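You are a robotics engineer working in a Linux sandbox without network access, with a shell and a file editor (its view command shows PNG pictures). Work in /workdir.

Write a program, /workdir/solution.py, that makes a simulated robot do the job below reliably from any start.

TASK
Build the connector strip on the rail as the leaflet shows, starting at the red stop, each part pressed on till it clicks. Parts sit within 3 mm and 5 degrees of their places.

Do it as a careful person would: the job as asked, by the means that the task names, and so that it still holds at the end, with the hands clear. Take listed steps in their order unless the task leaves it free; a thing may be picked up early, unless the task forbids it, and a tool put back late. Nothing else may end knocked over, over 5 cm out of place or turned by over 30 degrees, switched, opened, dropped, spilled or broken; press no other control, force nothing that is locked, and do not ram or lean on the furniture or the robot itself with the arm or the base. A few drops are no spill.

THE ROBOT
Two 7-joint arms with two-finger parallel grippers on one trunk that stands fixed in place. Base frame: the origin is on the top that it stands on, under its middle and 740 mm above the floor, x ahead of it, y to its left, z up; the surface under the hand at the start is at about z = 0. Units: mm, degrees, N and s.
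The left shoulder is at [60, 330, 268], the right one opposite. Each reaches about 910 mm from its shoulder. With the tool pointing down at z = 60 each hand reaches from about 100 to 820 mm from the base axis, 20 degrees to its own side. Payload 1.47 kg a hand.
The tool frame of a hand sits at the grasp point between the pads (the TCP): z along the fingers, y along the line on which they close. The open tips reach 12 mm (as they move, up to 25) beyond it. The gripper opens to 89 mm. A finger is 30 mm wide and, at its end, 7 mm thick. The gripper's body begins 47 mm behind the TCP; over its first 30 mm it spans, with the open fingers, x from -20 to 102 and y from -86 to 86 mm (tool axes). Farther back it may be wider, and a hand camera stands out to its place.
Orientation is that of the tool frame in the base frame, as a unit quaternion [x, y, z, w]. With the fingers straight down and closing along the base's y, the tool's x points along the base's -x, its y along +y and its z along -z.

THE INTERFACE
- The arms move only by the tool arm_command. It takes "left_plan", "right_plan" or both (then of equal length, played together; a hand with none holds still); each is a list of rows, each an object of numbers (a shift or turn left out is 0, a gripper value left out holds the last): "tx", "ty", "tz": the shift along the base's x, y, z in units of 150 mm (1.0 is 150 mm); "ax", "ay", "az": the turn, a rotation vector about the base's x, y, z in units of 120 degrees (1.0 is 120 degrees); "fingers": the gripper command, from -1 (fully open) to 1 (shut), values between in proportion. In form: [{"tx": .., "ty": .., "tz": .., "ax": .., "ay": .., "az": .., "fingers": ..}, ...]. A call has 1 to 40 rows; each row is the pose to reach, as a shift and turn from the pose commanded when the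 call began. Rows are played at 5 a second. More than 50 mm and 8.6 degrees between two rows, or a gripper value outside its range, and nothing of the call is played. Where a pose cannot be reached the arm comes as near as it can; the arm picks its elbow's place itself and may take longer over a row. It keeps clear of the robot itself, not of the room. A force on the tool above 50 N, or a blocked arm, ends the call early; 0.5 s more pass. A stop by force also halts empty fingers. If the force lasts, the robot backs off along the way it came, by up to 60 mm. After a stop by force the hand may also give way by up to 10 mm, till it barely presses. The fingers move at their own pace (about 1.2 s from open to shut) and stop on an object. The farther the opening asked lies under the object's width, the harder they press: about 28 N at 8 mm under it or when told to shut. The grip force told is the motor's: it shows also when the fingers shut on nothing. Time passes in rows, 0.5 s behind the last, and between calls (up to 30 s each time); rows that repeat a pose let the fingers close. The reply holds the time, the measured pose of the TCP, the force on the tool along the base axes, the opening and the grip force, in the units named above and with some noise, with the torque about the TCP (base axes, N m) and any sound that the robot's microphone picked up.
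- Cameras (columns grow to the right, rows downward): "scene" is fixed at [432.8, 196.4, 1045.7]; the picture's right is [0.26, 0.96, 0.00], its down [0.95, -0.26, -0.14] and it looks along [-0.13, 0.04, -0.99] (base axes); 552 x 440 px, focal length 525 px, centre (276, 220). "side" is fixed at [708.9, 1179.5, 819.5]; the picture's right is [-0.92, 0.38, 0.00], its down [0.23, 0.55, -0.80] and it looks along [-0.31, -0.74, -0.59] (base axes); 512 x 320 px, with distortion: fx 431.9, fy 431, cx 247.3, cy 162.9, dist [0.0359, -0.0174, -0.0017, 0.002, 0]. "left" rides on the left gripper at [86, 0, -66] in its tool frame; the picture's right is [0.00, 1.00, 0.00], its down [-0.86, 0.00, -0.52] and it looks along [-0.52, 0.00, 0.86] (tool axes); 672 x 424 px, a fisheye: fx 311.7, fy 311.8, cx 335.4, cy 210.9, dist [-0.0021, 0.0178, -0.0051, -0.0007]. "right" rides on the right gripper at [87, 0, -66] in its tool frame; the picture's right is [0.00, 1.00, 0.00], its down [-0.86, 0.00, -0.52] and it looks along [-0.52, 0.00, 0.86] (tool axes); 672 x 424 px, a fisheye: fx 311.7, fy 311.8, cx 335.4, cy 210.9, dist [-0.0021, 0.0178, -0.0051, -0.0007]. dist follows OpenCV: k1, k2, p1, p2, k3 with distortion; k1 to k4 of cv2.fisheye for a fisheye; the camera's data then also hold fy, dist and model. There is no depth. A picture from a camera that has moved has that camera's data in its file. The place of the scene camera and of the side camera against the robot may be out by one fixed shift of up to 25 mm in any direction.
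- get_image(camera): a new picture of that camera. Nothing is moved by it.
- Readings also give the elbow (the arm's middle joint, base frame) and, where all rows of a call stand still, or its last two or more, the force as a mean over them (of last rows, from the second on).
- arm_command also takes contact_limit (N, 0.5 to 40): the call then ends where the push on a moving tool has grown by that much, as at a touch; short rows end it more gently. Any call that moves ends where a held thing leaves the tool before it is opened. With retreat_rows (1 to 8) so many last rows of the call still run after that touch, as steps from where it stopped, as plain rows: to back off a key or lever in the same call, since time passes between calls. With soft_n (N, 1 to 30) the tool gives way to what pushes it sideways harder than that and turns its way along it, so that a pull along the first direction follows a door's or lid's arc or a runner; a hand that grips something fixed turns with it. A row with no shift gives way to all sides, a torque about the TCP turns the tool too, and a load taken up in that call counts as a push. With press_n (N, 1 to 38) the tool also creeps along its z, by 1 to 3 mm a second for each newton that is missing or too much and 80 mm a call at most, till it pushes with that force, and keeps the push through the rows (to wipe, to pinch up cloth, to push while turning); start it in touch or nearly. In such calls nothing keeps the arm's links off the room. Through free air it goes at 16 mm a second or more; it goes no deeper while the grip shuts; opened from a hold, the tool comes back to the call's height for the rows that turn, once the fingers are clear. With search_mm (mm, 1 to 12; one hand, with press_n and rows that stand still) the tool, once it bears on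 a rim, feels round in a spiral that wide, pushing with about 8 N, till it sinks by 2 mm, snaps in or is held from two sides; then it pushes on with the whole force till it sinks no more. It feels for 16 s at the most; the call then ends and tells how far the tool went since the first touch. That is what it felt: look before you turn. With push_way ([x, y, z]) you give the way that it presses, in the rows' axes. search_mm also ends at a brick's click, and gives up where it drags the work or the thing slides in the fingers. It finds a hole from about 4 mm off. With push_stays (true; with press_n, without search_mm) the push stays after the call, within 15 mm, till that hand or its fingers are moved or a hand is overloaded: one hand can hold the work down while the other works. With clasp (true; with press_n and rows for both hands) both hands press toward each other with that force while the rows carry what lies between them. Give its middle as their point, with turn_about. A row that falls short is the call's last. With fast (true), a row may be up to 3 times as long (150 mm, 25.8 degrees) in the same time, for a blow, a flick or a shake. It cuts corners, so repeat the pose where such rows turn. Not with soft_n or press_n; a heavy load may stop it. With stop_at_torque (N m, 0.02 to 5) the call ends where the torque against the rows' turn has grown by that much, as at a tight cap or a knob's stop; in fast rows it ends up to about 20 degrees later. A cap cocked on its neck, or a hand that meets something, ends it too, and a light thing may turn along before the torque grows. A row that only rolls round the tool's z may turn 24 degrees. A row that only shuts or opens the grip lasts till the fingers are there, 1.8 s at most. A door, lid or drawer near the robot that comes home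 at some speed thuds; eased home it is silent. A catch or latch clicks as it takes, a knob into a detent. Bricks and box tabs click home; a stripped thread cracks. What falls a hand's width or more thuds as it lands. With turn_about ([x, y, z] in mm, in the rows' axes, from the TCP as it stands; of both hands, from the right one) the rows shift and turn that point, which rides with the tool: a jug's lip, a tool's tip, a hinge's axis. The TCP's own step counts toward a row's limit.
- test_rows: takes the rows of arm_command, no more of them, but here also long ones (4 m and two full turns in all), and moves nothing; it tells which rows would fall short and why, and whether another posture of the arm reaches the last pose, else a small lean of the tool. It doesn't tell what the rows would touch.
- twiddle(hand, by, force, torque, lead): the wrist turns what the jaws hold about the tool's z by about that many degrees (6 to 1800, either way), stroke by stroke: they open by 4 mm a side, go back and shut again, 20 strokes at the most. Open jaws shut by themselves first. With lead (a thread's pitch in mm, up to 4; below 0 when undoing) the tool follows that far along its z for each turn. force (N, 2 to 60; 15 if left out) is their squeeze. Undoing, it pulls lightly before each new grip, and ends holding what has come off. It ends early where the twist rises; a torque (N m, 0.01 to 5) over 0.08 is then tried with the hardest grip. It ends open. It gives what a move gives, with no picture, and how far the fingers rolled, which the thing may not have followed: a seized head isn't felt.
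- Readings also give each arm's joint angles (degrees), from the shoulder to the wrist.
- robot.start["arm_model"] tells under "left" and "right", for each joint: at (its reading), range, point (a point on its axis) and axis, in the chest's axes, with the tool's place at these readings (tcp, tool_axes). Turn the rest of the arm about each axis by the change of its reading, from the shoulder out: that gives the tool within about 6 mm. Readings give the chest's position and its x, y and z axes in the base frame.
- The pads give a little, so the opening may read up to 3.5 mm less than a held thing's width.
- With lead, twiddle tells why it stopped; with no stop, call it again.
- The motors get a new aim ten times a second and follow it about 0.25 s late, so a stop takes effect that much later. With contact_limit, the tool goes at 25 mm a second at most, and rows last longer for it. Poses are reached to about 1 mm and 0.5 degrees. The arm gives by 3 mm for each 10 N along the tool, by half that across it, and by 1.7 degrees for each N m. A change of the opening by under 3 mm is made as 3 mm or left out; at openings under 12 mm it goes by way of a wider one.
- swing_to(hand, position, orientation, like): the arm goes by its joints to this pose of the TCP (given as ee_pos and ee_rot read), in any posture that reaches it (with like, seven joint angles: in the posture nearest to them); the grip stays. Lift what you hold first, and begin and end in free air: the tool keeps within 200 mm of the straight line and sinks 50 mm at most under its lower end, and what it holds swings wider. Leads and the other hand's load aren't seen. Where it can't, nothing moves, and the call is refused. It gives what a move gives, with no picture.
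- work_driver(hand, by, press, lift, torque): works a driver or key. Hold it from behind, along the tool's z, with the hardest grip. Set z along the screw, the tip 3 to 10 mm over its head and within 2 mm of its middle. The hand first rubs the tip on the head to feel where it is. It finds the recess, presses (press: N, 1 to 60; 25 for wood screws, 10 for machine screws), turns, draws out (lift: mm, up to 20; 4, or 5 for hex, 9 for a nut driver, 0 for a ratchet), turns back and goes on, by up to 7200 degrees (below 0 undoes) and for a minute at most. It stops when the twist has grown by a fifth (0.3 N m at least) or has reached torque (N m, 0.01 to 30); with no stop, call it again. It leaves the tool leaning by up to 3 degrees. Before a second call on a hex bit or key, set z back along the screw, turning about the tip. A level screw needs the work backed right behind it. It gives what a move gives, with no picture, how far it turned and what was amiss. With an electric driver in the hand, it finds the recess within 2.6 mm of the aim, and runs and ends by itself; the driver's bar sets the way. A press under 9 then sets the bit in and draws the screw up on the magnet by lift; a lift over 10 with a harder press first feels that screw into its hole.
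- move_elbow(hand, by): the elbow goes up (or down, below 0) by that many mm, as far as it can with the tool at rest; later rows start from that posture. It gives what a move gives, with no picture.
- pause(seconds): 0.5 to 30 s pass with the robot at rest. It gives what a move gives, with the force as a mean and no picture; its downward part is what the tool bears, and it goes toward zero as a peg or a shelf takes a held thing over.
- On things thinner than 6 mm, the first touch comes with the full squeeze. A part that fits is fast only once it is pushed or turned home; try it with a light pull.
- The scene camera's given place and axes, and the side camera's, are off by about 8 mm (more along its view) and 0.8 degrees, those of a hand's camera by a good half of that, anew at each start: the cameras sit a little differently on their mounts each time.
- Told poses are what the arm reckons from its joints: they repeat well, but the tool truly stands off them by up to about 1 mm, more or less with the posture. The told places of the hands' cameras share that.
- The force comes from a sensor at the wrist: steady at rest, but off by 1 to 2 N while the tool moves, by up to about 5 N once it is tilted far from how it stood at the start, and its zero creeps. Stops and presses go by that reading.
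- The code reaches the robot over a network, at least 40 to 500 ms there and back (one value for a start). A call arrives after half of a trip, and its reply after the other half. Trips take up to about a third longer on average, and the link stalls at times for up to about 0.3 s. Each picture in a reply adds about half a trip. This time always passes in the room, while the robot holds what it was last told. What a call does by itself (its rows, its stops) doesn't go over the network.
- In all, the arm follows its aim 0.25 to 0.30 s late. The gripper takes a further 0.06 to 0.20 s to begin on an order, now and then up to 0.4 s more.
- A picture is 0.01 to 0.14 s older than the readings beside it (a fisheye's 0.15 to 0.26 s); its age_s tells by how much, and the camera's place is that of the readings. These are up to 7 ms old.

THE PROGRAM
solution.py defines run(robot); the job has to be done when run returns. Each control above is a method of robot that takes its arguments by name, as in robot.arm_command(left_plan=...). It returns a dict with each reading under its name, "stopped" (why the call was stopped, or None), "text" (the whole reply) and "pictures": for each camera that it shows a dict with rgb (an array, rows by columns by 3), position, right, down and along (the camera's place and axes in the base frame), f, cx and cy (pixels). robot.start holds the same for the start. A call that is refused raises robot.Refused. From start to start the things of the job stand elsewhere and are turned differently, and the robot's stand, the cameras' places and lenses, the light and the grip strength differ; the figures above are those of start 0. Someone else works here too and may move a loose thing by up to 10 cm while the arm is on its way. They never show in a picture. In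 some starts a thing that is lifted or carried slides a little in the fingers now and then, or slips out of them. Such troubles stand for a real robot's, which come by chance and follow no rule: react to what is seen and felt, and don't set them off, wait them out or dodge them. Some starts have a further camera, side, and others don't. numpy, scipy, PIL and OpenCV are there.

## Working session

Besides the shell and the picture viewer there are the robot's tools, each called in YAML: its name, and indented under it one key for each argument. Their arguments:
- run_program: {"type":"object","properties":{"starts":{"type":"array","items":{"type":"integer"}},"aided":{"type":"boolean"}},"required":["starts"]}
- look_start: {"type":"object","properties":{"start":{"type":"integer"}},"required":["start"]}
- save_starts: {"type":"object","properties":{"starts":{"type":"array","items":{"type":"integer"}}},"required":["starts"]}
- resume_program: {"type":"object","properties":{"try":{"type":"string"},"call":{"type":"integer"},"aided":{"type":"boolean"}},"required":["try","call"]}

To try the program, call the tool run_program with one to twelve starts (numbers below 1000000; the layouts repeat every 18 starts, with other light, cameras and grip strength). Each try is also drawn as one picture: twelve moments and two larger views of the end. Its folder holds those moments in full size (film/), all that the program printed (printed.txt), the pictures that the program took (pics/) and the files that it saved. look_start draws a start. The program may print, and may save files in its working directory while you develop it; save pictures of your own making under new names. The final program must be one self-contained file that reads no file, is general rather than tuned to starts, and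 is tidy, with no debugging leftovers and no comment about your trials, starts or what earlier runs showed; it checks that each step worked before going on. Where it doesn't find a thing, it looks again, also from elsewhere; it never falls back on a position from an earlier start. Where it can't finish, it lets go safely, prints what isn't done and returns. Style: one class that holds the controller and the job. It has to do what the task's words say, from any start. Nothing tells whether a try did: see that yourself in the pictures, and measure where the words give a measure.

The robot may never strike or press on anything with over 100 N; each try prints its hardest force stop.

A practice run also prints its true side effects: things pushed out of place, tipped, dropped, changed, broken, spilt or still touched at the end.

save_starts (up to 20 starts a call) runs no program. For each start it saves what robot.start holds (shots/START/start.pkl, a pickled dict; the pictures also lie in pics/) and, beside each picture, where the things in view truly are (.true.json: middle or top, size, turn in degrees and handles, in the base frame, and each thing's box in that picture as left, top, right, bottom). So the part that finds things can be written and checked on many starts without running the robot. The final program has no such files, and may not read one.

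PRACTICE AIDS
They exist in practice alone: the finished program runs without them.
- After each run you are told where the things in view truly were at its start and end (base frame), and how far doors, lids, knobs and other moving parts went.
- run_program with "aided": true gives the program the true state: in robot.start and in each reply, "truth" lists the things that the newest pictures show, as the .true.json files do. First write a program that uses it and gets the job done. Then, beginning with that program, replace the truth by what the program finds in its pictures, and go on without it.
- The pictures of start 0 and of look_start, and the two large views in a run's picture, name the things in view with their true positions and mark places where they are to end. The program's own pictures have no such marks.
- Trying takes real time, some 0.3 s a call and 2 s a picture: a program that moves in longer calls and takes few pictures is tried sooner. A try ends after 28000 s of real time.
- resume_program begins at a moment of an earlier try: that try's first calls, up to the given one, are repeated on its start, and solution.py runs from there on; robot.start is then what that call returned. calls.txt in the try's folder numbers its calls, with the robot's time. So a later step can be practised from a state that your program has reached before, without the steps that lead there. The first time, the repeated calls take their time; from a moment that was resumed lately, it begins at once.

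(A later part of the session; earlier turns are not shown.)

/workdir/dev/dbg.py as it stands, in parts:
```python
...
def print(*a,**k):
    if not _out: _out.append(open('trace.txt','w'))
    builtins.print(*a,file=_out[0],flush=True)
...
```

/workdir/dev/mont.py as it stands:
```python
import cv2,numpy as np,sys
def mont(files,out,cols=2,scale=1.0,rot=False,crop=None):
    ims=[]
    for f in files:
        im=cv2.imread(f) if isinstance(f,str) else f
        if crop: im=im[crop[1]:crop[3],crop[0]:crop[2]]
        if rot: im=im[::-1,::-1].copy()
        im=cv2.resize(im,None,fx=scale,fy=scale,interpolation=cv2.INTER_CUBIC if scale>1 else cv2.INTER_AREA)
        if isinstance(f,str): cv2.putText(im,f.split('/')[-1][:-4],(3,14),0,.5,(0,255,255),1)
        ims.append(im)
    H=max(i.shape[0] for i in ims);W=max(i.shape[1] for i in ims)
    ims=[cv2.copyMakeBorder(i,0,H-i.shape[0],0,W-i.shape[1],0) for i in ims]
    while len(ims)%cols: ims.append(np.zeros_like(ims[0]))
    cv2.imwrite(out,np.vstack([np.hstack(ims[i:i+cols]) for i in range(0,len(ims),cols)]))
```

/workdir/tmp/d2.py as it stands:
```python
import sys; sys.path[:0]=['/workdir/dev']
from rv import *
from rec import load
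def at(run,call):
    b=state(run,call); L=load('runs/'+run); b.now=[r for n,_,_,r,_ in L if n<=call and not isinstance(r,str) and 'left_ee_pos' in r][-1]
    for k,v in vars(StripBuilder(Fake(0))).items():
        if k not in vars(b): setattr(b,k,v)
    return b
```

run_program:
  starts: [230,219,225,226,220,222]

```text
start 230: the program ran to its end; ended at 2210 s after 1325 calls; force stops 0; side effects: none; picture: runs/034_start230/film.png
truly, at the start (base frame, mm): end clamp middle [369.0, -164.0, 6.0], turned -157.0 degrees; phase terminal middle [381.0, 54.0, 8.0], turned 28.0 degrees; phase terminal middle [287.0, -109.0, 8.0], turned -26.0 degrees; phase terminal middle [264.0, 255.0, 8.0], turned 167.0 degrees; partition plate middle [293.0, -215.0, 34.0], turned -90.0 degrees; neutral terminal middle [294.0, -25.0, 8.0], turned -28.0 degrees; neutral terminal middle [166.0, 96.0, 8.0], turned 134.0 degrees; earth terminal middle [21.0, 190.0, 8.0], turned -173.0 degrees; earth terminal middle [408.0, -436.0, 8.0], turned -83.0 degrees; end clamp middle [374.0, -274.0, 6.0], turned 25.0 degrees; plug-in bridge middle [193.0, -284.0, 4.0], turned -45.0 degrees; plug-in bridge middle [360.0, -372.0, 4.0], turned 10.0 degrees; marker tag middle [241.0, -174.0, 9.0], turned -7.0 degrees; leaflet middle [558.0, -132.0, 133.0], turned -98.0 degrees
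truly, at the end (base frame, mm): end clamp middle [195.0, -36.0, 41.0], turned 90.0 degrees; phase terminal middle [195.0, -66.0, 45.0], turned -90.0 degrees; phase terminal middle [195.0, -50.0, 45.0], turned 90.0 degrees; phase terminal middle [195.0, -81.0, 45.0], turned 90.0 degrees; partition plate middle [195.0, -91.0, 49.0], turned -89.0 degrees; neutral terminal middle [195.0, -101.0, 45.0], turned -90.0 degrees; neutral terminal middle [195.0, -116.0, 45.0], turned -90.0 degrees; earth terminal middle [195.0, -147.0, 45.0], turned -90.0 degrees; earth terminal middle [195.0, -132.0, 45.0], turned 90.0 degrees; end clamp middle [195.0, -161.0, 41.0], turned -90.0 degrees; plug-in bridge middle [195.0, -66.0, 72.0], turned -90.0 degrees; plug-in bridge middle [195.0, -109.0, 72.0], turned -90.0 degrees; marker tag middle [195.0, -161.0, 67.0], turned 90.0 degrees
setback with 0 of 13 parts home: the feet did not go over the rail
setback with 2 of 13 parts home: the part is not where it was
setback with 2 of 13 parts home: the part slipped out of the fingers
setback with 6 of 13 parts home: the part slipped out of the fingers
setback with 11 of 13 parts home: the part slipped out of the fingers
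setback with 12 of 13 parts home: the part slipped out of the fingers
the strip is built: every part has clicked home

start 219: the program ran to its end; ended at 2160 s after 1376 calls; force stops 0; side effects: none; picture: runs/034_start219/film.png
truly, at the start (base frame, mm): end clamp middle [228.0, 334.0, 6.0], turned -40.0 degrees; phase terminal middle [508.0, 263.0, 8.0], turned -94.0 degrees; phase terminal middle [338.0, 29.0, 8.0], turned 113.0 degrees; phase terminal middle [548.0, 417.0, 8.0], turned 159.0 degrees; partition plate middle [267.0, 65.0, 34.0], turned -135.0 degrees; neutral terminal middle [372.0, 363.0, 8.0], turned -125.0 degrees; neutral terminal middle [357.0, 137.0, 8.0], turned -159.0 degrees; earth terminal middle [417.0, 228.0, 8.0], turned 74.0 degrees; earth terminal middle [99.0, 70.0, 8.0], turned -145.0 degrees; end clamp middle [186.0, -185.0, 6.0], turned 175.0 degrees; plug-in bridge middle [70.0, -51.0, 4.0], turned 140.0 degrees; plug-in bridge middle [33.0, 141.0, 4.0], turned -135.0 degrees; marker tag middle [138.0, 247.0, 6.0], turned 121.0 degrees; leaflet middle [507.0, -38.0, 133.0], turned -134.0 degrees
truly, at the end (base frame, mm): end clamp middle [324.0, 261.0, 41.0], turned 45.0 degrees; phase terminal middle [314.0, 251.0, 45.0], turned 45.0 degrees; phase terminal middle [304.0, 240.0, 45.0], turned 45.0 degrees; phase terminal middle [293.0, 229.0, 45.0], turned -135.0 degrees; partition plate middle [286.0, 222.0, 49.0], turned -135.0 degrees; neutral terminal middle [268.0, 204.0, 45.0], turned 45.0 degrees; neutral terminal middle [279.0, 215.0, 45.0], turned 45.0 degrees; earth terminal middle [257.0, 193.0, 45.0], turned -135.0 degrees; earth terminal middle [246.0, 182.0, 45.0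], turned 45.0 degrees; end clamp middle [236.0, 173.0, 41.0], turned 45.0 degrees; plug-in bridge middle [304.0, 240.0, 72.0], turned 45.0 degrees; plug-in bridge middle [273.0, 210.0, 72.0], turned -135.0 degrees; marker tag middle [236.0, 173.0, 67.0], turned 46.0 degrees; leaflet middle [507.0, -38.0, 133.0], turned -134.0 degrees
setback with 4 of 13 parts home: the fingers missed the part
setback with 10 of 13 parts home: the part is not where it was
setback with 11 of 13 parts home: the part slipped out of the fingers
setback with 12 of 13 parts home: the part slipped out of the fingers
setback with 12 of 13 parts home: the fingers touched something on their way down
the strip is built: every part has clicked home

start 225: the program ran to its end; ended at 1570 s after 934 calls; force stops 0; side effects: none; picture: runs/034_start225/film.png
truly, at the start (base frame, mm): end clamp middle [460.0, 447.0, 6.0], turned 132.0 degrees; phase terminal middle [465.0, 205.0, 8.0], turned 19.0 degrees; phase terminal middle [539.0, 367.0, 8.0], turned -43.0 degrees; phase terminal middle [585.0, 245.0, 8.0], turned -26.0 degrees; partition plate middle [267.0, 65.0, 34.0], turned -135.0 degrees; neutral terminal middle [113.0, 185.0, 8.0], turned -80.0 degrees; neutral terminal middle [372.0, 387.0, 8.0], turned 82.0 degrees; earth terminal middle [366.0, 102.0, 8.0], turned -5.0 degrees; earth terminal middle [123.0, 76.0, 8.0], turned 43.0 degrees; end clamp middle [5.0, 170.0, 6.0], turned 170.0 degrees; plug-in bridge middle [76.0, -57.0, 4.0], turned -82.0 degrees; plug-in bridge middle [207.0, 319.0, 4.0], turned -179.0 degrees; marker tag middle [282.0, -73.0, 6.0], turned 126.0 degrees; leaflet middle [538.0, -37.0, 133.0], turned -137.0 degrees
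truly, at the end (base frame, mm): end clamp middle [324.0, 261.0, 41.0], turned -135.0 degrees; phase terminal middle [314.0, 251.0, 45.0], turned 45.0 degrees; phase terminal middle [304.0, 240.0, 45.0], turned 45.0 degrees; phase terminal middle [293.0, 229.0, 45.0], turned 45.0 degrees; partition plate middle [286.0, 222.0, 49.0], turned -135.0 degrees; neutral terminal middle [279.0, 215.0, 45.0], turned 45.0 degrees; neutral terminal middle [268.0, 204.0, 45.0], turned 45.0 degrees; earth terminal middle [257.0, 193.0, 45.0], turned -135.0 degrees; earth terminal middle [246.0, 182.0, 45.0], turned 45.0 degrees; end clamp middle [236.0, 173.0, 41.0], turned 45.0 degrees; plug-in bridge middle [304.0, 240.0, 72.0], turned 45.0 degrees; plug-in bridge middle [273.0, 210.0, 72.0], turned -135.0 degrees; marker tag middle [236.0, 173.0, 67.0], turned -136.0 degrees; leaflet middle [538.0, -37.0, 133.0], turned -137.0 degrees
the strip is built: every part has clicked home

start 226: the program ran to its end; ended at 1958 s after 1071 calls; force stops 0; side effects: none; picture: runs/034_start226/film.png
truly, at the start (base frame, mm): end clamp middle [335.0, 52.0, 6.0], turned 0.0 degrees; phase terminal middle [486.0, 325.0, 8.0], turned -67.0 degrees; phase terminal middle [217.0, 286.0, 8.0], turned -146.0 degrees; phase terminal middle [285.0, 351.0, 8.0], turned -96.0 degrees; partition plate middle [197.0, -6.0, 34.0], turned -135.0 degrees; neutral terminal middle [413.0, 99.0, 8.0], turned 121.0 degrees; neutral terminal middle [255.0, 30.0, 8.0], turned 17.0 degrees; earth terminal middle [421.0, 245.0, 8.0], turned 95.0 degrees; earth terminal middle [-70.0, 83.0, 8.0], turned -68.0 degrees; end clamp middle [8.0, 145.0, 6.0], turned 97.0 degrees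; plug-in bridge middle [118.0, 159.0, 4.0], turned 156.0 degrees; plug-in bridge middle [341.0, 170.0, 4.0], turned 48.0 degrees; marker tag middle [136.0, 49.0, 9.0], turned -132.0 degrees; leaflet middle [496.0, -77.0, 133.0], turned -125.0 degrees
truly, at the end (base frame, mm): end clamp middle [254.0, 190.0, 41.0], turned -135.0 degrees; phase terminal middle [222.0, 158.0, 45.0], turned -135.0 degrees; phase terminal middle [244.0, 180.0, 45.0], turned -135.0 degrees; phase terminal middle [233.0, 169.0, 45.0], turned -135.0 degrees; partition plate middle [215.0, 151.0, 49.0], turned -135.0 degrees; neutral terminal middle [197.0, 133.0, 45.0], turned 45.0 degrees; neutral terminal middle [208.0, 144.0, 45.0], turned -135.0 degrees; earth terminal middle [175.0, 112.0, 45.0], turned -135.0 degrees; earth terminal middle [186.0, 123.0, 45.0], turned 45.0 degrees; end clamp middle [165.0, 102.0, 41.0], turned 45.0 degrees; plug-in bridge middle [233.0, 169.0, 72.0], turned -135.0 degrees; plug-in bridge middle [203.0, 139.0, 72.0], turned -135.0 degrees; marker tag middle [165.0, 102.0, 67.0], turned 45.0 degrees; leaflet middle [496.0, -77.0, 133.0], turned -125.0 degrees
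setback with 0 of 13 parts home: the part is not where it was
the strip is built: every part has clicked home

start 220: the program ran to its end; ended at 7075 s after 4191 calls; force stops 0; side effects: ts bridge on the floor; picture: runs/034_start220/film.png
truly, at the start (base frame, mm): end clamp middle [336.0, 390.0, 6.0], turned 15.0 degrees; phase terminal middle [669.0, 248.0, 8.0], turned 78.0 degrees; phase terminal middle [202.0, 289.0, 8.0], turned 173.0 degrees; phase terminal middle [600.0, 421.0, 8.0], turned -93.0 degrees; partition plate middle [267.0, 65.0, 34.0], turned -135.0 degrees; neutral terminal middle [491.0, 198.0, 8.0], turned 36.0 degrees; neutral terminal middle [428.0, 134.0, 8.0], turned -46.0 degrees; earth terminal middle [333.0, 21.0, 8.0], turned -71.0 degrees; earth terminal middle [375.0, 71.0, 8.0], turned -86.0 degrees; end clamp middle [97.0, 73.0, 6.0], turned -167.0 degrees; plug-in bridge middle [387.0, 288.0, 7.0], turned 98.0 degrees; plug-in bridge middle [-26.0, 107.0, 4.0], turned 68.0 degrees; marker tag middle [200.0, -139.0, 6.0], turned 55.0 degrees; leaflet middle [525.0, -64.0, 133.0], turned -148.0 degrees
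truly, at the end (base frame, mm): end clamp middle [324.0, 261.0, 41.0], turned 45.0 degrees; phase terminal middle [293.0, 229.0, 45.0], turned -135.0 degrees; phase terminal middle [314.0, 251.0, 45.0], turned -135.0 degrees; phase terminal middle [304.0, 240.0, 45.0], turned 45.0 degrees; partition plate middle [286.0, 222.0, 49.0], turned -135.0 degrees; neutral terminal middle [268.0, 204.0, 45.0], turned -135.0 degrees; neutral terminal middle [279.0, 215.0, 45.0], turned -135.0 degrees; earth terminal middle [246.0, 182.0, 45.0], turned 45.0 degrees; earth terminal middle [257.0, 193.0, 45.0], turned 45.0 degrees; end clamp middle [236.0, 173.0, 41.0], turned 45.0 degrees; plug-in bridge middle [304.0, 240.0, 72.0], turned -135.0 degrees; plug-in bridge middle [-639.0, 110.0, -736.0], turned -173.0 degrees; marker tag middle [200.0, -139.0, 6.0], turned 55.0 degrees; leaflet middle [525.0, -64.0, 133.0], turned -148.0 degrees
setback with 6 of 13 parts home: the part slipped out of the fingers
setback with 6 of 13 parts home: the fingers touched something on their way down
setback with 8 of 13 parts home: the part slipped out of the fingers
setback with 11 of 13 parts home: the part slipped out of the fingers
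setback with 11 of 13 parts home: no blue bridge was found
setback with 11 of 13 parts home: no blue bridge was found
setback with 11 of 13 parts home: no blue bridge was found
setback with 11 of 13 parts home: no blue bridge was found
setback with 11 of 13 parts home: no blue bridge was found
setback with 11 of 13 parts home: no blue bridge was found
setback with 11 of 13 parts home: no blue bridge was found
setback with 11 of 13 parts home: no blue bridge was found
setback with 11 of 13 parts home: no blue bridge was found
setback with 11 of 13 parts home: no blue bridge was found
setback with 11 of 13 parts home: no blue bridge was found
setback with 11 of 13 parts home: no blue bridge was found
setback with 11 of 13 parts home: no blue bridge was found
setback with 11 of 13 parts home: no blue bridge was found
setback with 11 of 13 parts home: no blue bridge was found
setback with 11 of 13 parts home: no blue bridge was found
setback with 11 of 13 parts home: no blue bridge was found
setback with 11 of 13 parts home: no blue bridge was found
not done: step 12, the blue bridge
not done: step 13, the marker tag

start 222: the program ran to its end; ended at 2017 s after 1105 calls; force stops 0; side effects: none; picture: runs/034_start222/film.png
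truly, at the start (base frame, mm): end clamp middle [105.0, 139.0, 6.0], turned 152.0 degrees; phase terminal middle [100.0, -226.0, 8.0], turned -132.0 degrees; phase terminal middle [262.0, 129.0, 8.0], turned -80.0 degrees; phase terminal middle [345.0, 202.0, 8.0], turned 123.0 degrees; partition plate middle [293.0, -215.0, 34.0], turned -90.0 degrees; neutral terminal middle [185.0, -401.0, 8.0], turned -32.0 degrees; neutral terminal middle [332.0, -16.0, 8.0], turned 112.0 degrees; earth terminal middle [362.0, -122.0, 8.0], turned -165.0 degrees; earth terminal middle [425.0, -404.0, 8.0], turned -63.0 degrees; end clamp middle [361.0, -301.0, 6.0], turned -163.0 degrees; plug-in bridge middle [83.0, -119.0, 4.0], turned -135.0 degrees; plug-in bridge middle [242.0, -58.0, 8.0], turned 74.0 degrees; marker tag middle [192.0, -470.0, 6.0], turned 84.0 degrees; leaflet middle [550.0, -29.0, 133.0], turned -100.0 degrees
truly, at the end (base frame, mm): end clamp middle [195.0, -36.0, 41.0], turned -90.0 degrees; phase terminal middle [195.0, -66.0, 45.0], turned 90.0 degrees; phase terminal middle [195.0, -50.0, 45.0], turned 90.0 degrees; phase terminal middle [195.0, -81.0, 45.0], turned -90.0 degrees; partition plate middle [195.0, -91.0, 49.0], turned -89.0 degrees; neutral terminal middle [195.0, -116.0, 45.0], turned -90.0 degrees; neutral terminal middle [195.0, -101.0, 45.0], turned -90.0 degrees; earth terminal middle [195.0, -132.0, 45.0], turned 90.0 degrees; earth terminal middle [195.0, -147.0, 45.0], turned 90.0 degrees; end clamp middle [195.0, -161.0, 41.0], turned 90.0 degrees; plug-in bridge middle [195.0, -66.0, 72.0], turned -90.0 degrees; plug-in bridge middle [195.0, -109.0, 72.0], turned -90.0 degrees; marker tag middle [195.0, -161.0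, 67.0], turned -91.0 degrees; leaflet middle [550.0, -29.0, 133.0], turned -100.0 degrees
setback with 5 of 13 parts home: the part slipped out of the fingers
setback with 8 of 13 parts home: the part slipped out of the fingers
the strip is built: every part has clicked home
```

```bash
cd /workdir; ls runs/034_start220 | head; wc -l runs/034_start220/calls.txt; ls runs/034_start220/pics | wc -l; cat dev/pp.py; cat tmp/e9.py; head -5 runs/034_start220/calls.txt
```

```text
calls.txt
film
film.png
pics
printed.txt
solution.py
4191 runs/034_start220/calls.txt
1758
"""python dev/pp.py RUN cols scale first last [step]: pictures of a plain run by their file numbers"""
import sys,glob,os; sys.path[:0]=['/workdir/dev']
from mont import mont
F=sorted(glob.glob('/workdir/runs/%s/pics/*.png'%sys.argv[1]),key=lambda f:int(os.path.basename(f).split('_')[0]))
a,b=int(sys.argv[4]),int(sys.argv[5])
F=[f for f in F if a<=int(os.path.basename(f).split('_')[0])<=b][::int(sys.argv[6]) if len(sys.argv)>6 else 1]
mont(F,'/workdir/tmp/a.png',int(sys.argv[2]),float(sys.argv[3]))
import sys,re; sys.path[:0]=['/workdir/dev','/workdir/tmp']
from d2 import *
from dbg import extra
run=sys.argv[1]; L=load('runs/'+run)
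for c in map(int,sys.argv[2:]):
    b=at(run,c); h=b.working
    for n,name,kw,r,_ in L:
        if c-int(__import__('os').environ.get('B',4))<=n<=c+int(__import__('os').environ.get('A',0)) and not isinstance(r,str) and name!='get_image':
            pl=kw.get(h+'_plan'); print(n,name[:5],len(pl) if pl else '',np.round([pl[-1][k]*150 for k in('tx','ty','tz')],1) if pl else '',r[h+'_ee_pos'],'F',r[h+'_wrist_force'],'T',r[h+'_torque'],'o',r[h+'_opening'],[e[:90] for e in extra(r)])
    T=b.pose(h); o=b.opening(h)
    print(' joints',np.degrees(b.joints(h)).round(),{k:round(float(b.arm_room(h,b.joints(h),o,v)[0]),1) for k,v in dict(strip=np.vstack([b.strip(),b.jigs()]),trunk=b.trunk(),furn=b.furniture(),other=b.arm_solids(HANDS[h=='left'],0)).items()})
1 2.5 s arm_command
2 3.5 s arm_command
3 7.3 s swing_to
4 9.4 s swing_to
5 10.5 s arm_command
```

View /workdir/runs/034_start220/film.png

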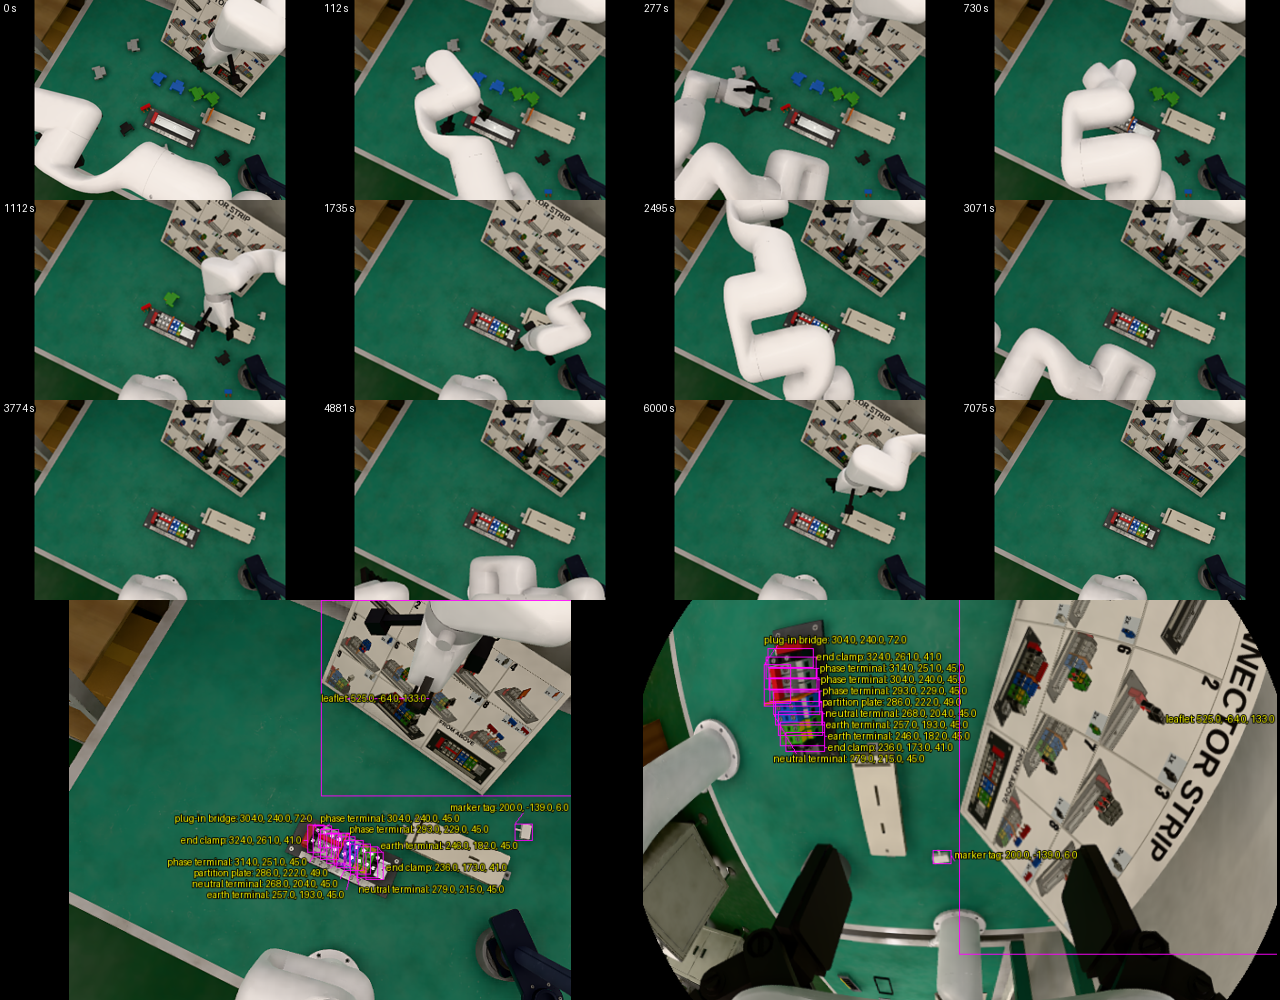

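```bash
cd /workdir; cat runs/034_start220/printed.txt | head -8; python - <<'E'
import re
L=[l.split() for l in open('runs/034_start220/calls.txt')]
# find swing_to calls between 1900 and 3100 s
for l in L:
    t=float(l[1])
    if 2000<t<2900 and l[3] not in('arm_command',): print(' '.join(l),end=' | ')
E
ls runs/034_start220/pics | head -4
```

```text
setback with 6 of 13 parts home: the part slipped out of the fingers
setback with 6 of 13 parts home: the fingers touched something on their way down
setback with 8 of 13 parts home: the part slipped out of the fingers
setback with 11 of 13 parts home: the part slipped out of the fingers
setback with 11 of 13 parts home: no blue bridge was found
setback with 11 of 13 parts home: no blue bridge was found
setback with 11 of 13 parts home: no blue bridge was found
setback with 11 of 13 parts home: no blue bridge was found
1244 2000.3 s swing_to | 1245 2001.4 s pause | 1246 2001.5 s get_image | 1247 2005.3 s swing_to | 1248 2006.9 s swing_to | 1249 2009.7 s swing_to | 1250 2012.4 s swing_to | 1251 2015.9 s swing_to | 1252 2017.9 s swing_to | 1253 2019.8 s swing_to | 1254 2022.0 s swing_to | 1255 2023.0 s pause | 1256 2023.1 s get_image | 1257 2026.0 s swing_to | 1258 2028.2 s swing_to | 1259 2030.2 s swing_to | 1260 2032.7 s swing_to | 1261 2033.7 s pause | 1262 2033.8 s get_image | 1263 2036.0 s swing_to | 1264 2037.8 s swing_to | 1265 2040.1 s swing_to | 1266 2042.5 s swing_to | 1268 2045.7 s swing_to | 1269 2047.9 s swing_to | 1270 2049.0 s pause | 1271 2049.1 s get_image | 1272 2051.8 s swing_to | 1273 2054.3 s swing_to | 1274 2055.4 s pause | 1275 2055.4 s get_image | 1276 2058.3 s swing_to | 1277 2059.4 s pause | 1278 2059.4 s get_image | 1279 2062.4 s swing_to | 1280 2063.5 s pause | 1281 2063.5 s get_image | 1282 2066.5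 s swing_to | 1283 2069.2 s swing_to | 1284 2070.2 s pause | 1285 2070.3 s get_image | 1286 2073.4 s swing_to | 1287 2076.0 s swing_to | 1288 2077.5 s swing_to | 1289 2079.8 s swing_to | 1290 2081.3 s swing_to | 1291 2083.5 s swing_to | 1292 2084.5 s pause | 1293 2084.6 s get_image | 1294 2087.0 s swing_to | 1295 2088.1 s pause | 1296 2088.1 s get_image | 1297 2090.8 s swing_to | 1298 2091.8 s pause | 1299 2091.9 s get_image | 1300 2095.5 s swing_to | 1301 2096.6 s pause | 1302 2096.7 s get_image | 1303 2099.5 s swing_to | 1304 2100.6 s pause | 1305 2100.7 s get_image | 1306 2102.7 s swing_to | 1307 2103.8 s pause | 1308 2103.9 s get_image | 1309 2107.4 s swing_to | 1310 2108.5 s pause | 1311 2108.6 s get_image | 1312 2111.2 s swing_to | 1313 2112.3 s pause | 1314 2112.4 s get_image | 1315 2115.9 s swing_to | 1316 2117.7 s swing_to | 1317 2119.1 s swing_to | 1318 2121.6 s swing_to | 1319 2122.7 s pause | 1320 2122.7 s get_image | 1321 2126.2 s swing_to | 1322 2127.6 s swing_to | 1323 2129.2 s swing_to | 1324 2130.9 s swing_to | 1325 2132.0 s pause | 1326 2132.1 s get_image | 1327 2135.1 s swing_to | 1328 2137.8 s swing_to | 1329 2139.2 s swing_to | 1330 2140.2 s pause | 1331 2140.3 s get_image | 1332 2142.5 s swing_to | 1333 2144.6 s swing_to | 1334 2146.3 s swing_to | 1335 2147.4 s pause | 1336 2147.4 s get_image | 1337 2149.2 s swing_to | 1338 2150.3 s pause | 1339 2150.4 s get_image | 1340 2153.1 s swing_to | 1341 2156.0 s swing_to | 1342 2157.9 s swing_to | 1343 2159.0 s pause | 1344 2159.1 s get_image | 1345 2161.4 s swing_to | 1346 2162.5 s pause | 1347 2162.6 s get_image | 1348 2165.2 s swing_to | 1349 2166.3 s pause | 1350 2166.4 s get_image | 1351 2168.3 s swing_to | 1352 2170.2 s swing_to | 1353 2172.2 s swing_to | 1354 2174.4 s swing_to | 1355 2176.6 s swing_to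 | 1356 2178.7 s swing_to | 1357 2180.8 s swing_to | 1358 2181.9 s pause | 1359 2181.9 s get_image | 1360 2183.8 s swing_to | 1361 2185.0 s swing_to | 1362 2186.1 s pause | 1363 2186.2 s get_image | 1364 2191.0 s swing_to | 1365 2193.1 s swing_to | 1366 2196.0 s swing_to | 1367 2198.1 s swing_to | 1368 2200.3 s swing_to | 1369 2202.6 s swing_to | 1370 2204.2 s swing_to | 1371 2206.2 s swing_to | 1372 2207.2 s pause | 1373 2207.3 s get_image | 1374 2210.4 s swing_to | 1375 2211.5 s pause | 1376 2211.6 s get_image | 1377 2217.5 s swing_to | 1378 2220.0 s swing_to | 1379 2221.6 s swing_to | 1380 2224.2 s swing_to | 1381 2226.6 s swing_to | 1382 2229.0 s swing_to | 1383 2230.1 s pause | 1384 2230.2 s get_image | 1385 2231.8 s swing_to | 1386 2232.9 s pause | 1387 2233.0 s get_image | 1388 2236.2 s swing_to | 1389 2238.9 s swing_to | 1390 2240.6 s swing_to | 1391 2242.3 s swing_to | 1392 2244.3 s swing_to | 1393 2245.3 s pause | 1394 2245.4 s get_image | 1397 2252.3 s swing_to | 1398 2253.4 s pause | 1399 2253.5 s get_image | 1400 2256.1 s swing_to | 1401 2257.1 s pause | 1402 2257.2 s get_image | 1403 2259.6 s swing_to | 1404 2260.7 s pause | 1405 2260.8 s get_image | 1406 2262.1 s swing_to | 1407 2264.9 s swing_to | 1408 2265.9 s pause | 1409 2266.1 s get_image | 1410 2269.6 s swing_to | 1411 2271.6 s swing_to | 1412 2273.2 s swing_to | 1413 2275.0 s swing_to | 1414 2277.6 s swing_to | 1415 2278.7 s pause | 1416 2278.7 s get_image | 1417 2282.5 s swing_to | 1418 2284.3 s swing_to | 1419 2286.3 s swing_to | 1420 2288.2 s swing_to | 1421 2290.6 s swing_to | 1422 2291.7 s pause | 1423 2291.8 s get_image | 1424 2294.1 s swing_to | 1425 2295.1 s pause | 1426 2295.2 s get_image | 1427 2298.2 s swing_to | 1428 2300.2 s swing_to | 1429 2302.8 s swing_to | 1430 2303.9 s pause | 1431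 2304.0 s get_image | 1432 2307.2 s swing_to | 1433 2308.2 s pause | 1434 2308.3 s get_image | 1435 2311.0 s swing_to | 1436 2312.1 s pause | 1437 2312.1 s get_image | 1438 2314.5 s swing_to | 1439 2315.6 s pause | 1440 2315.7 s get_image | 1441 2319.7 s swing_to | 1442 2320.8 s pause | 1443 2321.0 s get_image | 1444 2323.8 s swing_to | 1445 2324.9 s pause | 1446 2324.9 s get_image | 1447 2327.5 s swing_to | 1448 2328.6 s pause | 1449 2328.7 s get_image | 1450 2333.1 s swing_to | 1451 2335.5 s swing_to | 1452 2337.7 s swing_to | 1453 2338.8 s pause | 1454 2338.9 s get_image | 1455 2341.4 s swing_to | 1456 2343.3 s swing_to | 1457 2345.3 s swing_to | 1458 2347.1 s swing_to | 1459 2349.0 s swing_to | 1460 2350.9 s swing_to | 1462 2354.3 s swing_to | 1463 2356.5 s swing_to | 1464 2357.5 s pause | 1465 2357.6 s get_image | 1466 2360.5 s swing_to | 1467 2363.0 s swing_to | 1468 2364.1 s pause | 1469 2364.2 s get_image | 1470 2367.1 s swing_to | 1471 2368.2 s pause | 1472 2368.2 s get_image | 1473 2371.1 s swing_to | 1474 2372.2 s pause | 1475 2372.2 s get_image | 1476 2375.3 s swing_to | 1477 2377.9 s swing_to | 1478 2379.0 s pause | 1479 2379.1 s get_image | 1480 2382.4 s swing_to | 1481 2383.4 s pause | 1482 2383.5 s get_image | 1483 2385.3 s swing_to | 1484 2386.3 s pause | 1485 2386.4 s get_image | 1486 2389.3 s swing_to | 1487 2390.4 s pause | 1488 2390.4 s get_image | 1489 2392.6 s swing_to | 1490 2393.6 s pause | 1491 2393.7 s get_image | 1492 2396.6 s swing_to | 1493 2399.5 s swing_to | 1494 2401.6 s swing_to | 1495 2403.8 s swing_to | 1496 2404.8 s pause | 1497 2404.9 s get_image | 1498 2412.6 s swing_to | 1499 2414.7 s swing_to | 1500 2416.8 s swing_to | 1501 2418.8 s swing_to | 1502 2420.0 s swing_to | 1503 2421.1 s pause | 1504 2421.1 s get_image | 1505 2423.0 s swing_to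 | 1506 2424.8 s swing_to | 1507 2427.5 s swing_to | 1508 2428.6 s pause | 1509 2428.7 s get_image | 1510 2430.4 s swing_to | 1511 2431.7 s swing_to | 1512 2432.7 s pause | 1513 2432.8 s get_image | 1514 2435.5 s swing_to | 1515 2436.8 s swing_to | 1516 2437.9 s pause | 1517 2437.9 s get_image | 1518 2440.6 s swing_to | 1519 2441.7 s swing_to | 1520 2442.8 s pause | 1521 2442.9 s get_image | 1522 2445.4 s swing_to | 1523 2446.4 s pause | 1524 2446.5 s get_image | 1525 2448.9 s swing_to | 1526 2450.0 s pause | 1527 2450.1 s get_image | 1528 2453.8 s swing_to | 1529 2454.9 s pause | 1530 2455.0 s get_image | 1531 2458.6 s swing_to | 1532 2459.7 s pause | 1533 2459.8 s get_image | 1534 2462.2 s swing_to | 1535 2463.3 s pause | 1536 2463.3 s get_image | 1537 2466.6 s swing_to | 1538 2468.9 s swing_to | 1539 2469.9 s swing_to | 1540 2471.0 s pause | 1541 2471.1 s get_image | 1542 2473.5 s swing_to | 1543 2475.2 s swing_to | 1544 2477.2 s swing_to | 1545 2479.1 s swing_to | 1546 2480.1 s pause | 1547 2480.2 s get_image | 1550 2486.8 s swing_to | 1551 2487.9 s pause | 1552 2488.0 s get_image | 1553 2491.0 s swing_to | 1554 2492.0 s pause | 1555 2492.1 s get_image | 1556 2494.8 s swing_to | 1557 2495.9 s pause | 1558 2495.9 s get_image | 1559 2498.3 s swing_to | 1560 2499.3 s pause | 1561 2499.4 s get_image | 1562 2503.1 s swing_to | 1563 2504.7 s swing_to | 1564 2505.8 s pause | 1565 2505.8 s get_image | 1566 2509.6 s swing_to | 1567 2512.2 s swing_to | 1568 2513.2 s pause | 1569 2513.3 s get_image | 1570 2517.6 s swing_to | 1571 2520.4 s swing_to | 1572 2523.5 s swing_to | 1573 2525.9 s swing_to | 1574 2527.0 s pause | 1575 2527.0 s get_image | 1576 2530.2 s swing_to | 1577 2532.6 s swing_to | 1578 2533.7 s pause | 1579 2533.7 s get_image | 1580 2536.8 s swing_to | 1581 2538.4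 s swing_to | 1582 2539.4 s pause | 1583 2539.5 s get_image | 1584 2542.1 s swing_to | 1585 2544.5 s swing_to | 1586 2546.4 s swing_to | 1587 2548.9 s swing_to | 1588 2550.0 s pause | 1589 2550.2 s get_image | 1590 2553.4 s swing_to | 1591 2555.2 s swing_to | 1592 2557.7 s swing_to | 1593 2559.9 s swing_to | 1594 2561.0 s pause | 1595 2561.1 s get_image | 1596 2563.6 s swing_to | 1597 2564.6 s pause | 1598 2564.7 s get_image | 1599 2567.8 s swing_to | 1600 2570.0 s swing_to | 1601 2571.6 s swing_to | 1602 2573.1 s swing_to | 1603 2575.3 s swing_to | 1604 2576.8 s swing_to | 1605 2578.2 s swing_to | 1606 2580.6 s swing_to | 1607 2582.8 s swing_to | 1608 2583.9 s pause | 1609 2584.0 s get_image | 1610 2587.5 s swing_to | 1611 2589.3 s swing_to | 1613 2592.6 s swing_to | 1614 2594.8 s swing_to | 1615 2595.8 s pause | 1616 2595.9 s get_image | 1617 2598.7 s swing_to | 1618 2601.2 s swing_to | 1619 2602.3 s pause | 1620 2602.4 s get_image | 1621 2605.2 s swing_to | 1622 2606.2 s pause | 1623 2606.3 s get_image | 1624 2609.1 s swing_to | 1625 2610.2 s pause | 1626 2610.3 s get_image | 1627 2613.2 s swing_to | 1628 2615.9 s swing_to | 1629 2616.9 s pause | 1630 2617.0 s get_image | 1631 2620.1 s swing_to | 1632 2623.1 s swing_to | 1633 2625.9 s swing_to | 1634 2627.0 s pause | 1635 2627.1 s get_image | 1636 2630.6 s swing_to | 1637 2631.7 s pause | 1638 2631.8 s get_image | 1639 2633.8 s swing_to | 1640 2634.9 s pause | 1641 2635.0 s get_image | 1642 2637.7 s swing_to | 1643 2638.8 s pause | 1644 2638.9 s get_image | 1645 2641.6 s swing_to | 1646 2642.7 s pause | 1647 2642.8 s get_image | 1648 2645.0 s swing_to | 1649 2646.6 s swing_to | 1650 2647.6 s pause | 1651 2647.7 s get_image | 1652 2649.7 s swing_to | 1653 2651.1 s swing_to | 1654 2652.1 s pause | 1655 2652.2 s get_image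 | 1656 2655.0 s swing_to | 1657 2656.1 s pause | 1658 2656.1 s get_image | 1659 2658.1 s swing_to | 1660 2659.1 s pause | 1661 2659.2 s get_image | 1662 2662.4 s swing_to | 1663 2665.6 s swing_to | 1664 2666.7 s pause | 1665 2666.7 s get_image | 1666 2670.3 s swing_to | 1667 2672.1 s swing_to | 1668 2673.8 s swing_to | 1669 2674.9 s pause | 1670 2675.0 s get_image | 1671 2677.2 s swing_to | 1672 2678.3 s pause | 1673 2678.4 s get_image | 1674 2680.5 s swing_to | 1675 2681.6 s pause | 1676 2681.6 s get_image | 1677 2695.4 s swing_to | 1678 2698.1 s swing_to | 1679 2700.6 s swing_to | 1680 2703.6 s swing_to | 1681 2704.6 s pause | 1682 2704.7 s get_image | 1683 2707.6 s swing_to | 1684 2709.2 s swing_to | 1685 2711.9 s swing_to | 1686 2714.5 s swing_to | 1687 2716.8 s swing_to | 1688 2719.2 s swing_to | 1689 2721.2 s swing_to | 1690 2722.2 s pause | 1691 2722.3 s get_image | 1692 2724.3 s swing_to | 1693 2725.3 s pause | 1694 2725.4 s get_image | 1695 2729.7 s swing_to | 1696 2732.6 s swing_to | 1697 2735.2 s swing_to | 1698 2737.9 s swing_to | 1699 2739.7 s swing_to | 1700 2741.8 s swing_to | 1701 2743.9 s swing_to | 1702 2746.5 s swing_to | 1703 2747.5 s pause | 1704 2747.7 s get_image | 1705 2750.3 s swing_to | 1706 2751.3 s pause | 1707 2751.4 s get_image | 1708 2755.0 s swing_to | 1709 2757.4 s swing_to | 1710 2760.9 s swing_to | 1711 2763.5 s swing_to | 1712 2765.6 s swing_to | 1713 2766.7 s pause | 1714 2766.8 s get_image | 1715 2769.5 s swing_to | 1716 2771.6 s swing_to | 1717 2772.7 s pause | 1718 2772.8 s get_image | 1719 2774.8 s swing_to | 1720 2777.0 s swing_to | 1721 2779.2 s swing_to | 1722 2780.2 s pause | 1723 2780.3 s get_image | 1726 2787.3 s swing_to | 1727 2788.4 s pause | 1728 2788.5 s get_image | 1729 2790.2 s swing_to | 1730 2791.2 s pause | 1731 2791.3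 s get_image | 1732 2794.0 s swing_to | 1733 2795.1 s pause | 1734 2795.2 s get_image | 1735 2798.4 s swing_to | 1736 2799.5 s pause | 1737 2799.6 s get_image | 1738 2801.6 s swing_to | 1739 2802.6 s pause | 1740 2802.7 s get_image | 1741 2818.4 s swing_to | 1742 2820.1 s swing_to | 1743 2822.4 s swing_to | 1744 2823.5 s pause | 1745 2823.6 s get_image | 1746 2827.0 s swing_to | 1747 2829.7 s swing_to | 1748 2830.8 s pause | 1749 2830.9 s get_image | 1750 2834.3 s swing_to | 1751 2836.6 s swing_to | 1752 2838.8 s swing_to | 1753 2839.9 s pause | 1754 2839.9 s get_image | 1755 2842.5 s swing_to | 1756 2843.6 s pause | 1757 2843.7 s get_image | 1758 2846.6 s swing_to | 1759 2847.7 s pause | 1760 2847.8 s get_image | 1761 2850.6 s swing_to | 1762 2851.6 s pause | 1763 2851.7 s get_image | 1764 2855.1 s swing_to | 1765 2856.1 s pause | 1766 2856.2 s get_image | 1767 2859.3 s swing_to | 1768 2860.4 s pause | 1769 2860.4 s get_image | 1770 2864.2 s swing_to | 1771 2866.2 s swing_to | 1772 2868.2 s swing_to | 1773 2870.2 s swing_to | 1774 2871.3 s pause | 1775 2871.4 s get_image | 1776 2874.0 s swing_to | 1777 2877.0 s swing_to | 1778 2879.9 s swing_to | 1779 2881.8 s swing_to | 1781 2885.0 s swing_to | 1782 2887.2 s swing_to | 1783 2888.3 s pause | 1784 2888.3 s get_image | 1785 2891.1 s swing_to | 1786 2893.6 s swing_to | 1787 2894.7 s pause | 1788 2894.8 s get_image | 1789 2897.6 s swing_to | 1790 2898.7 s pause | 1791 2898.8 s get_image | 000_left.json
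000_left.png
000_right.json
000_right.png
```

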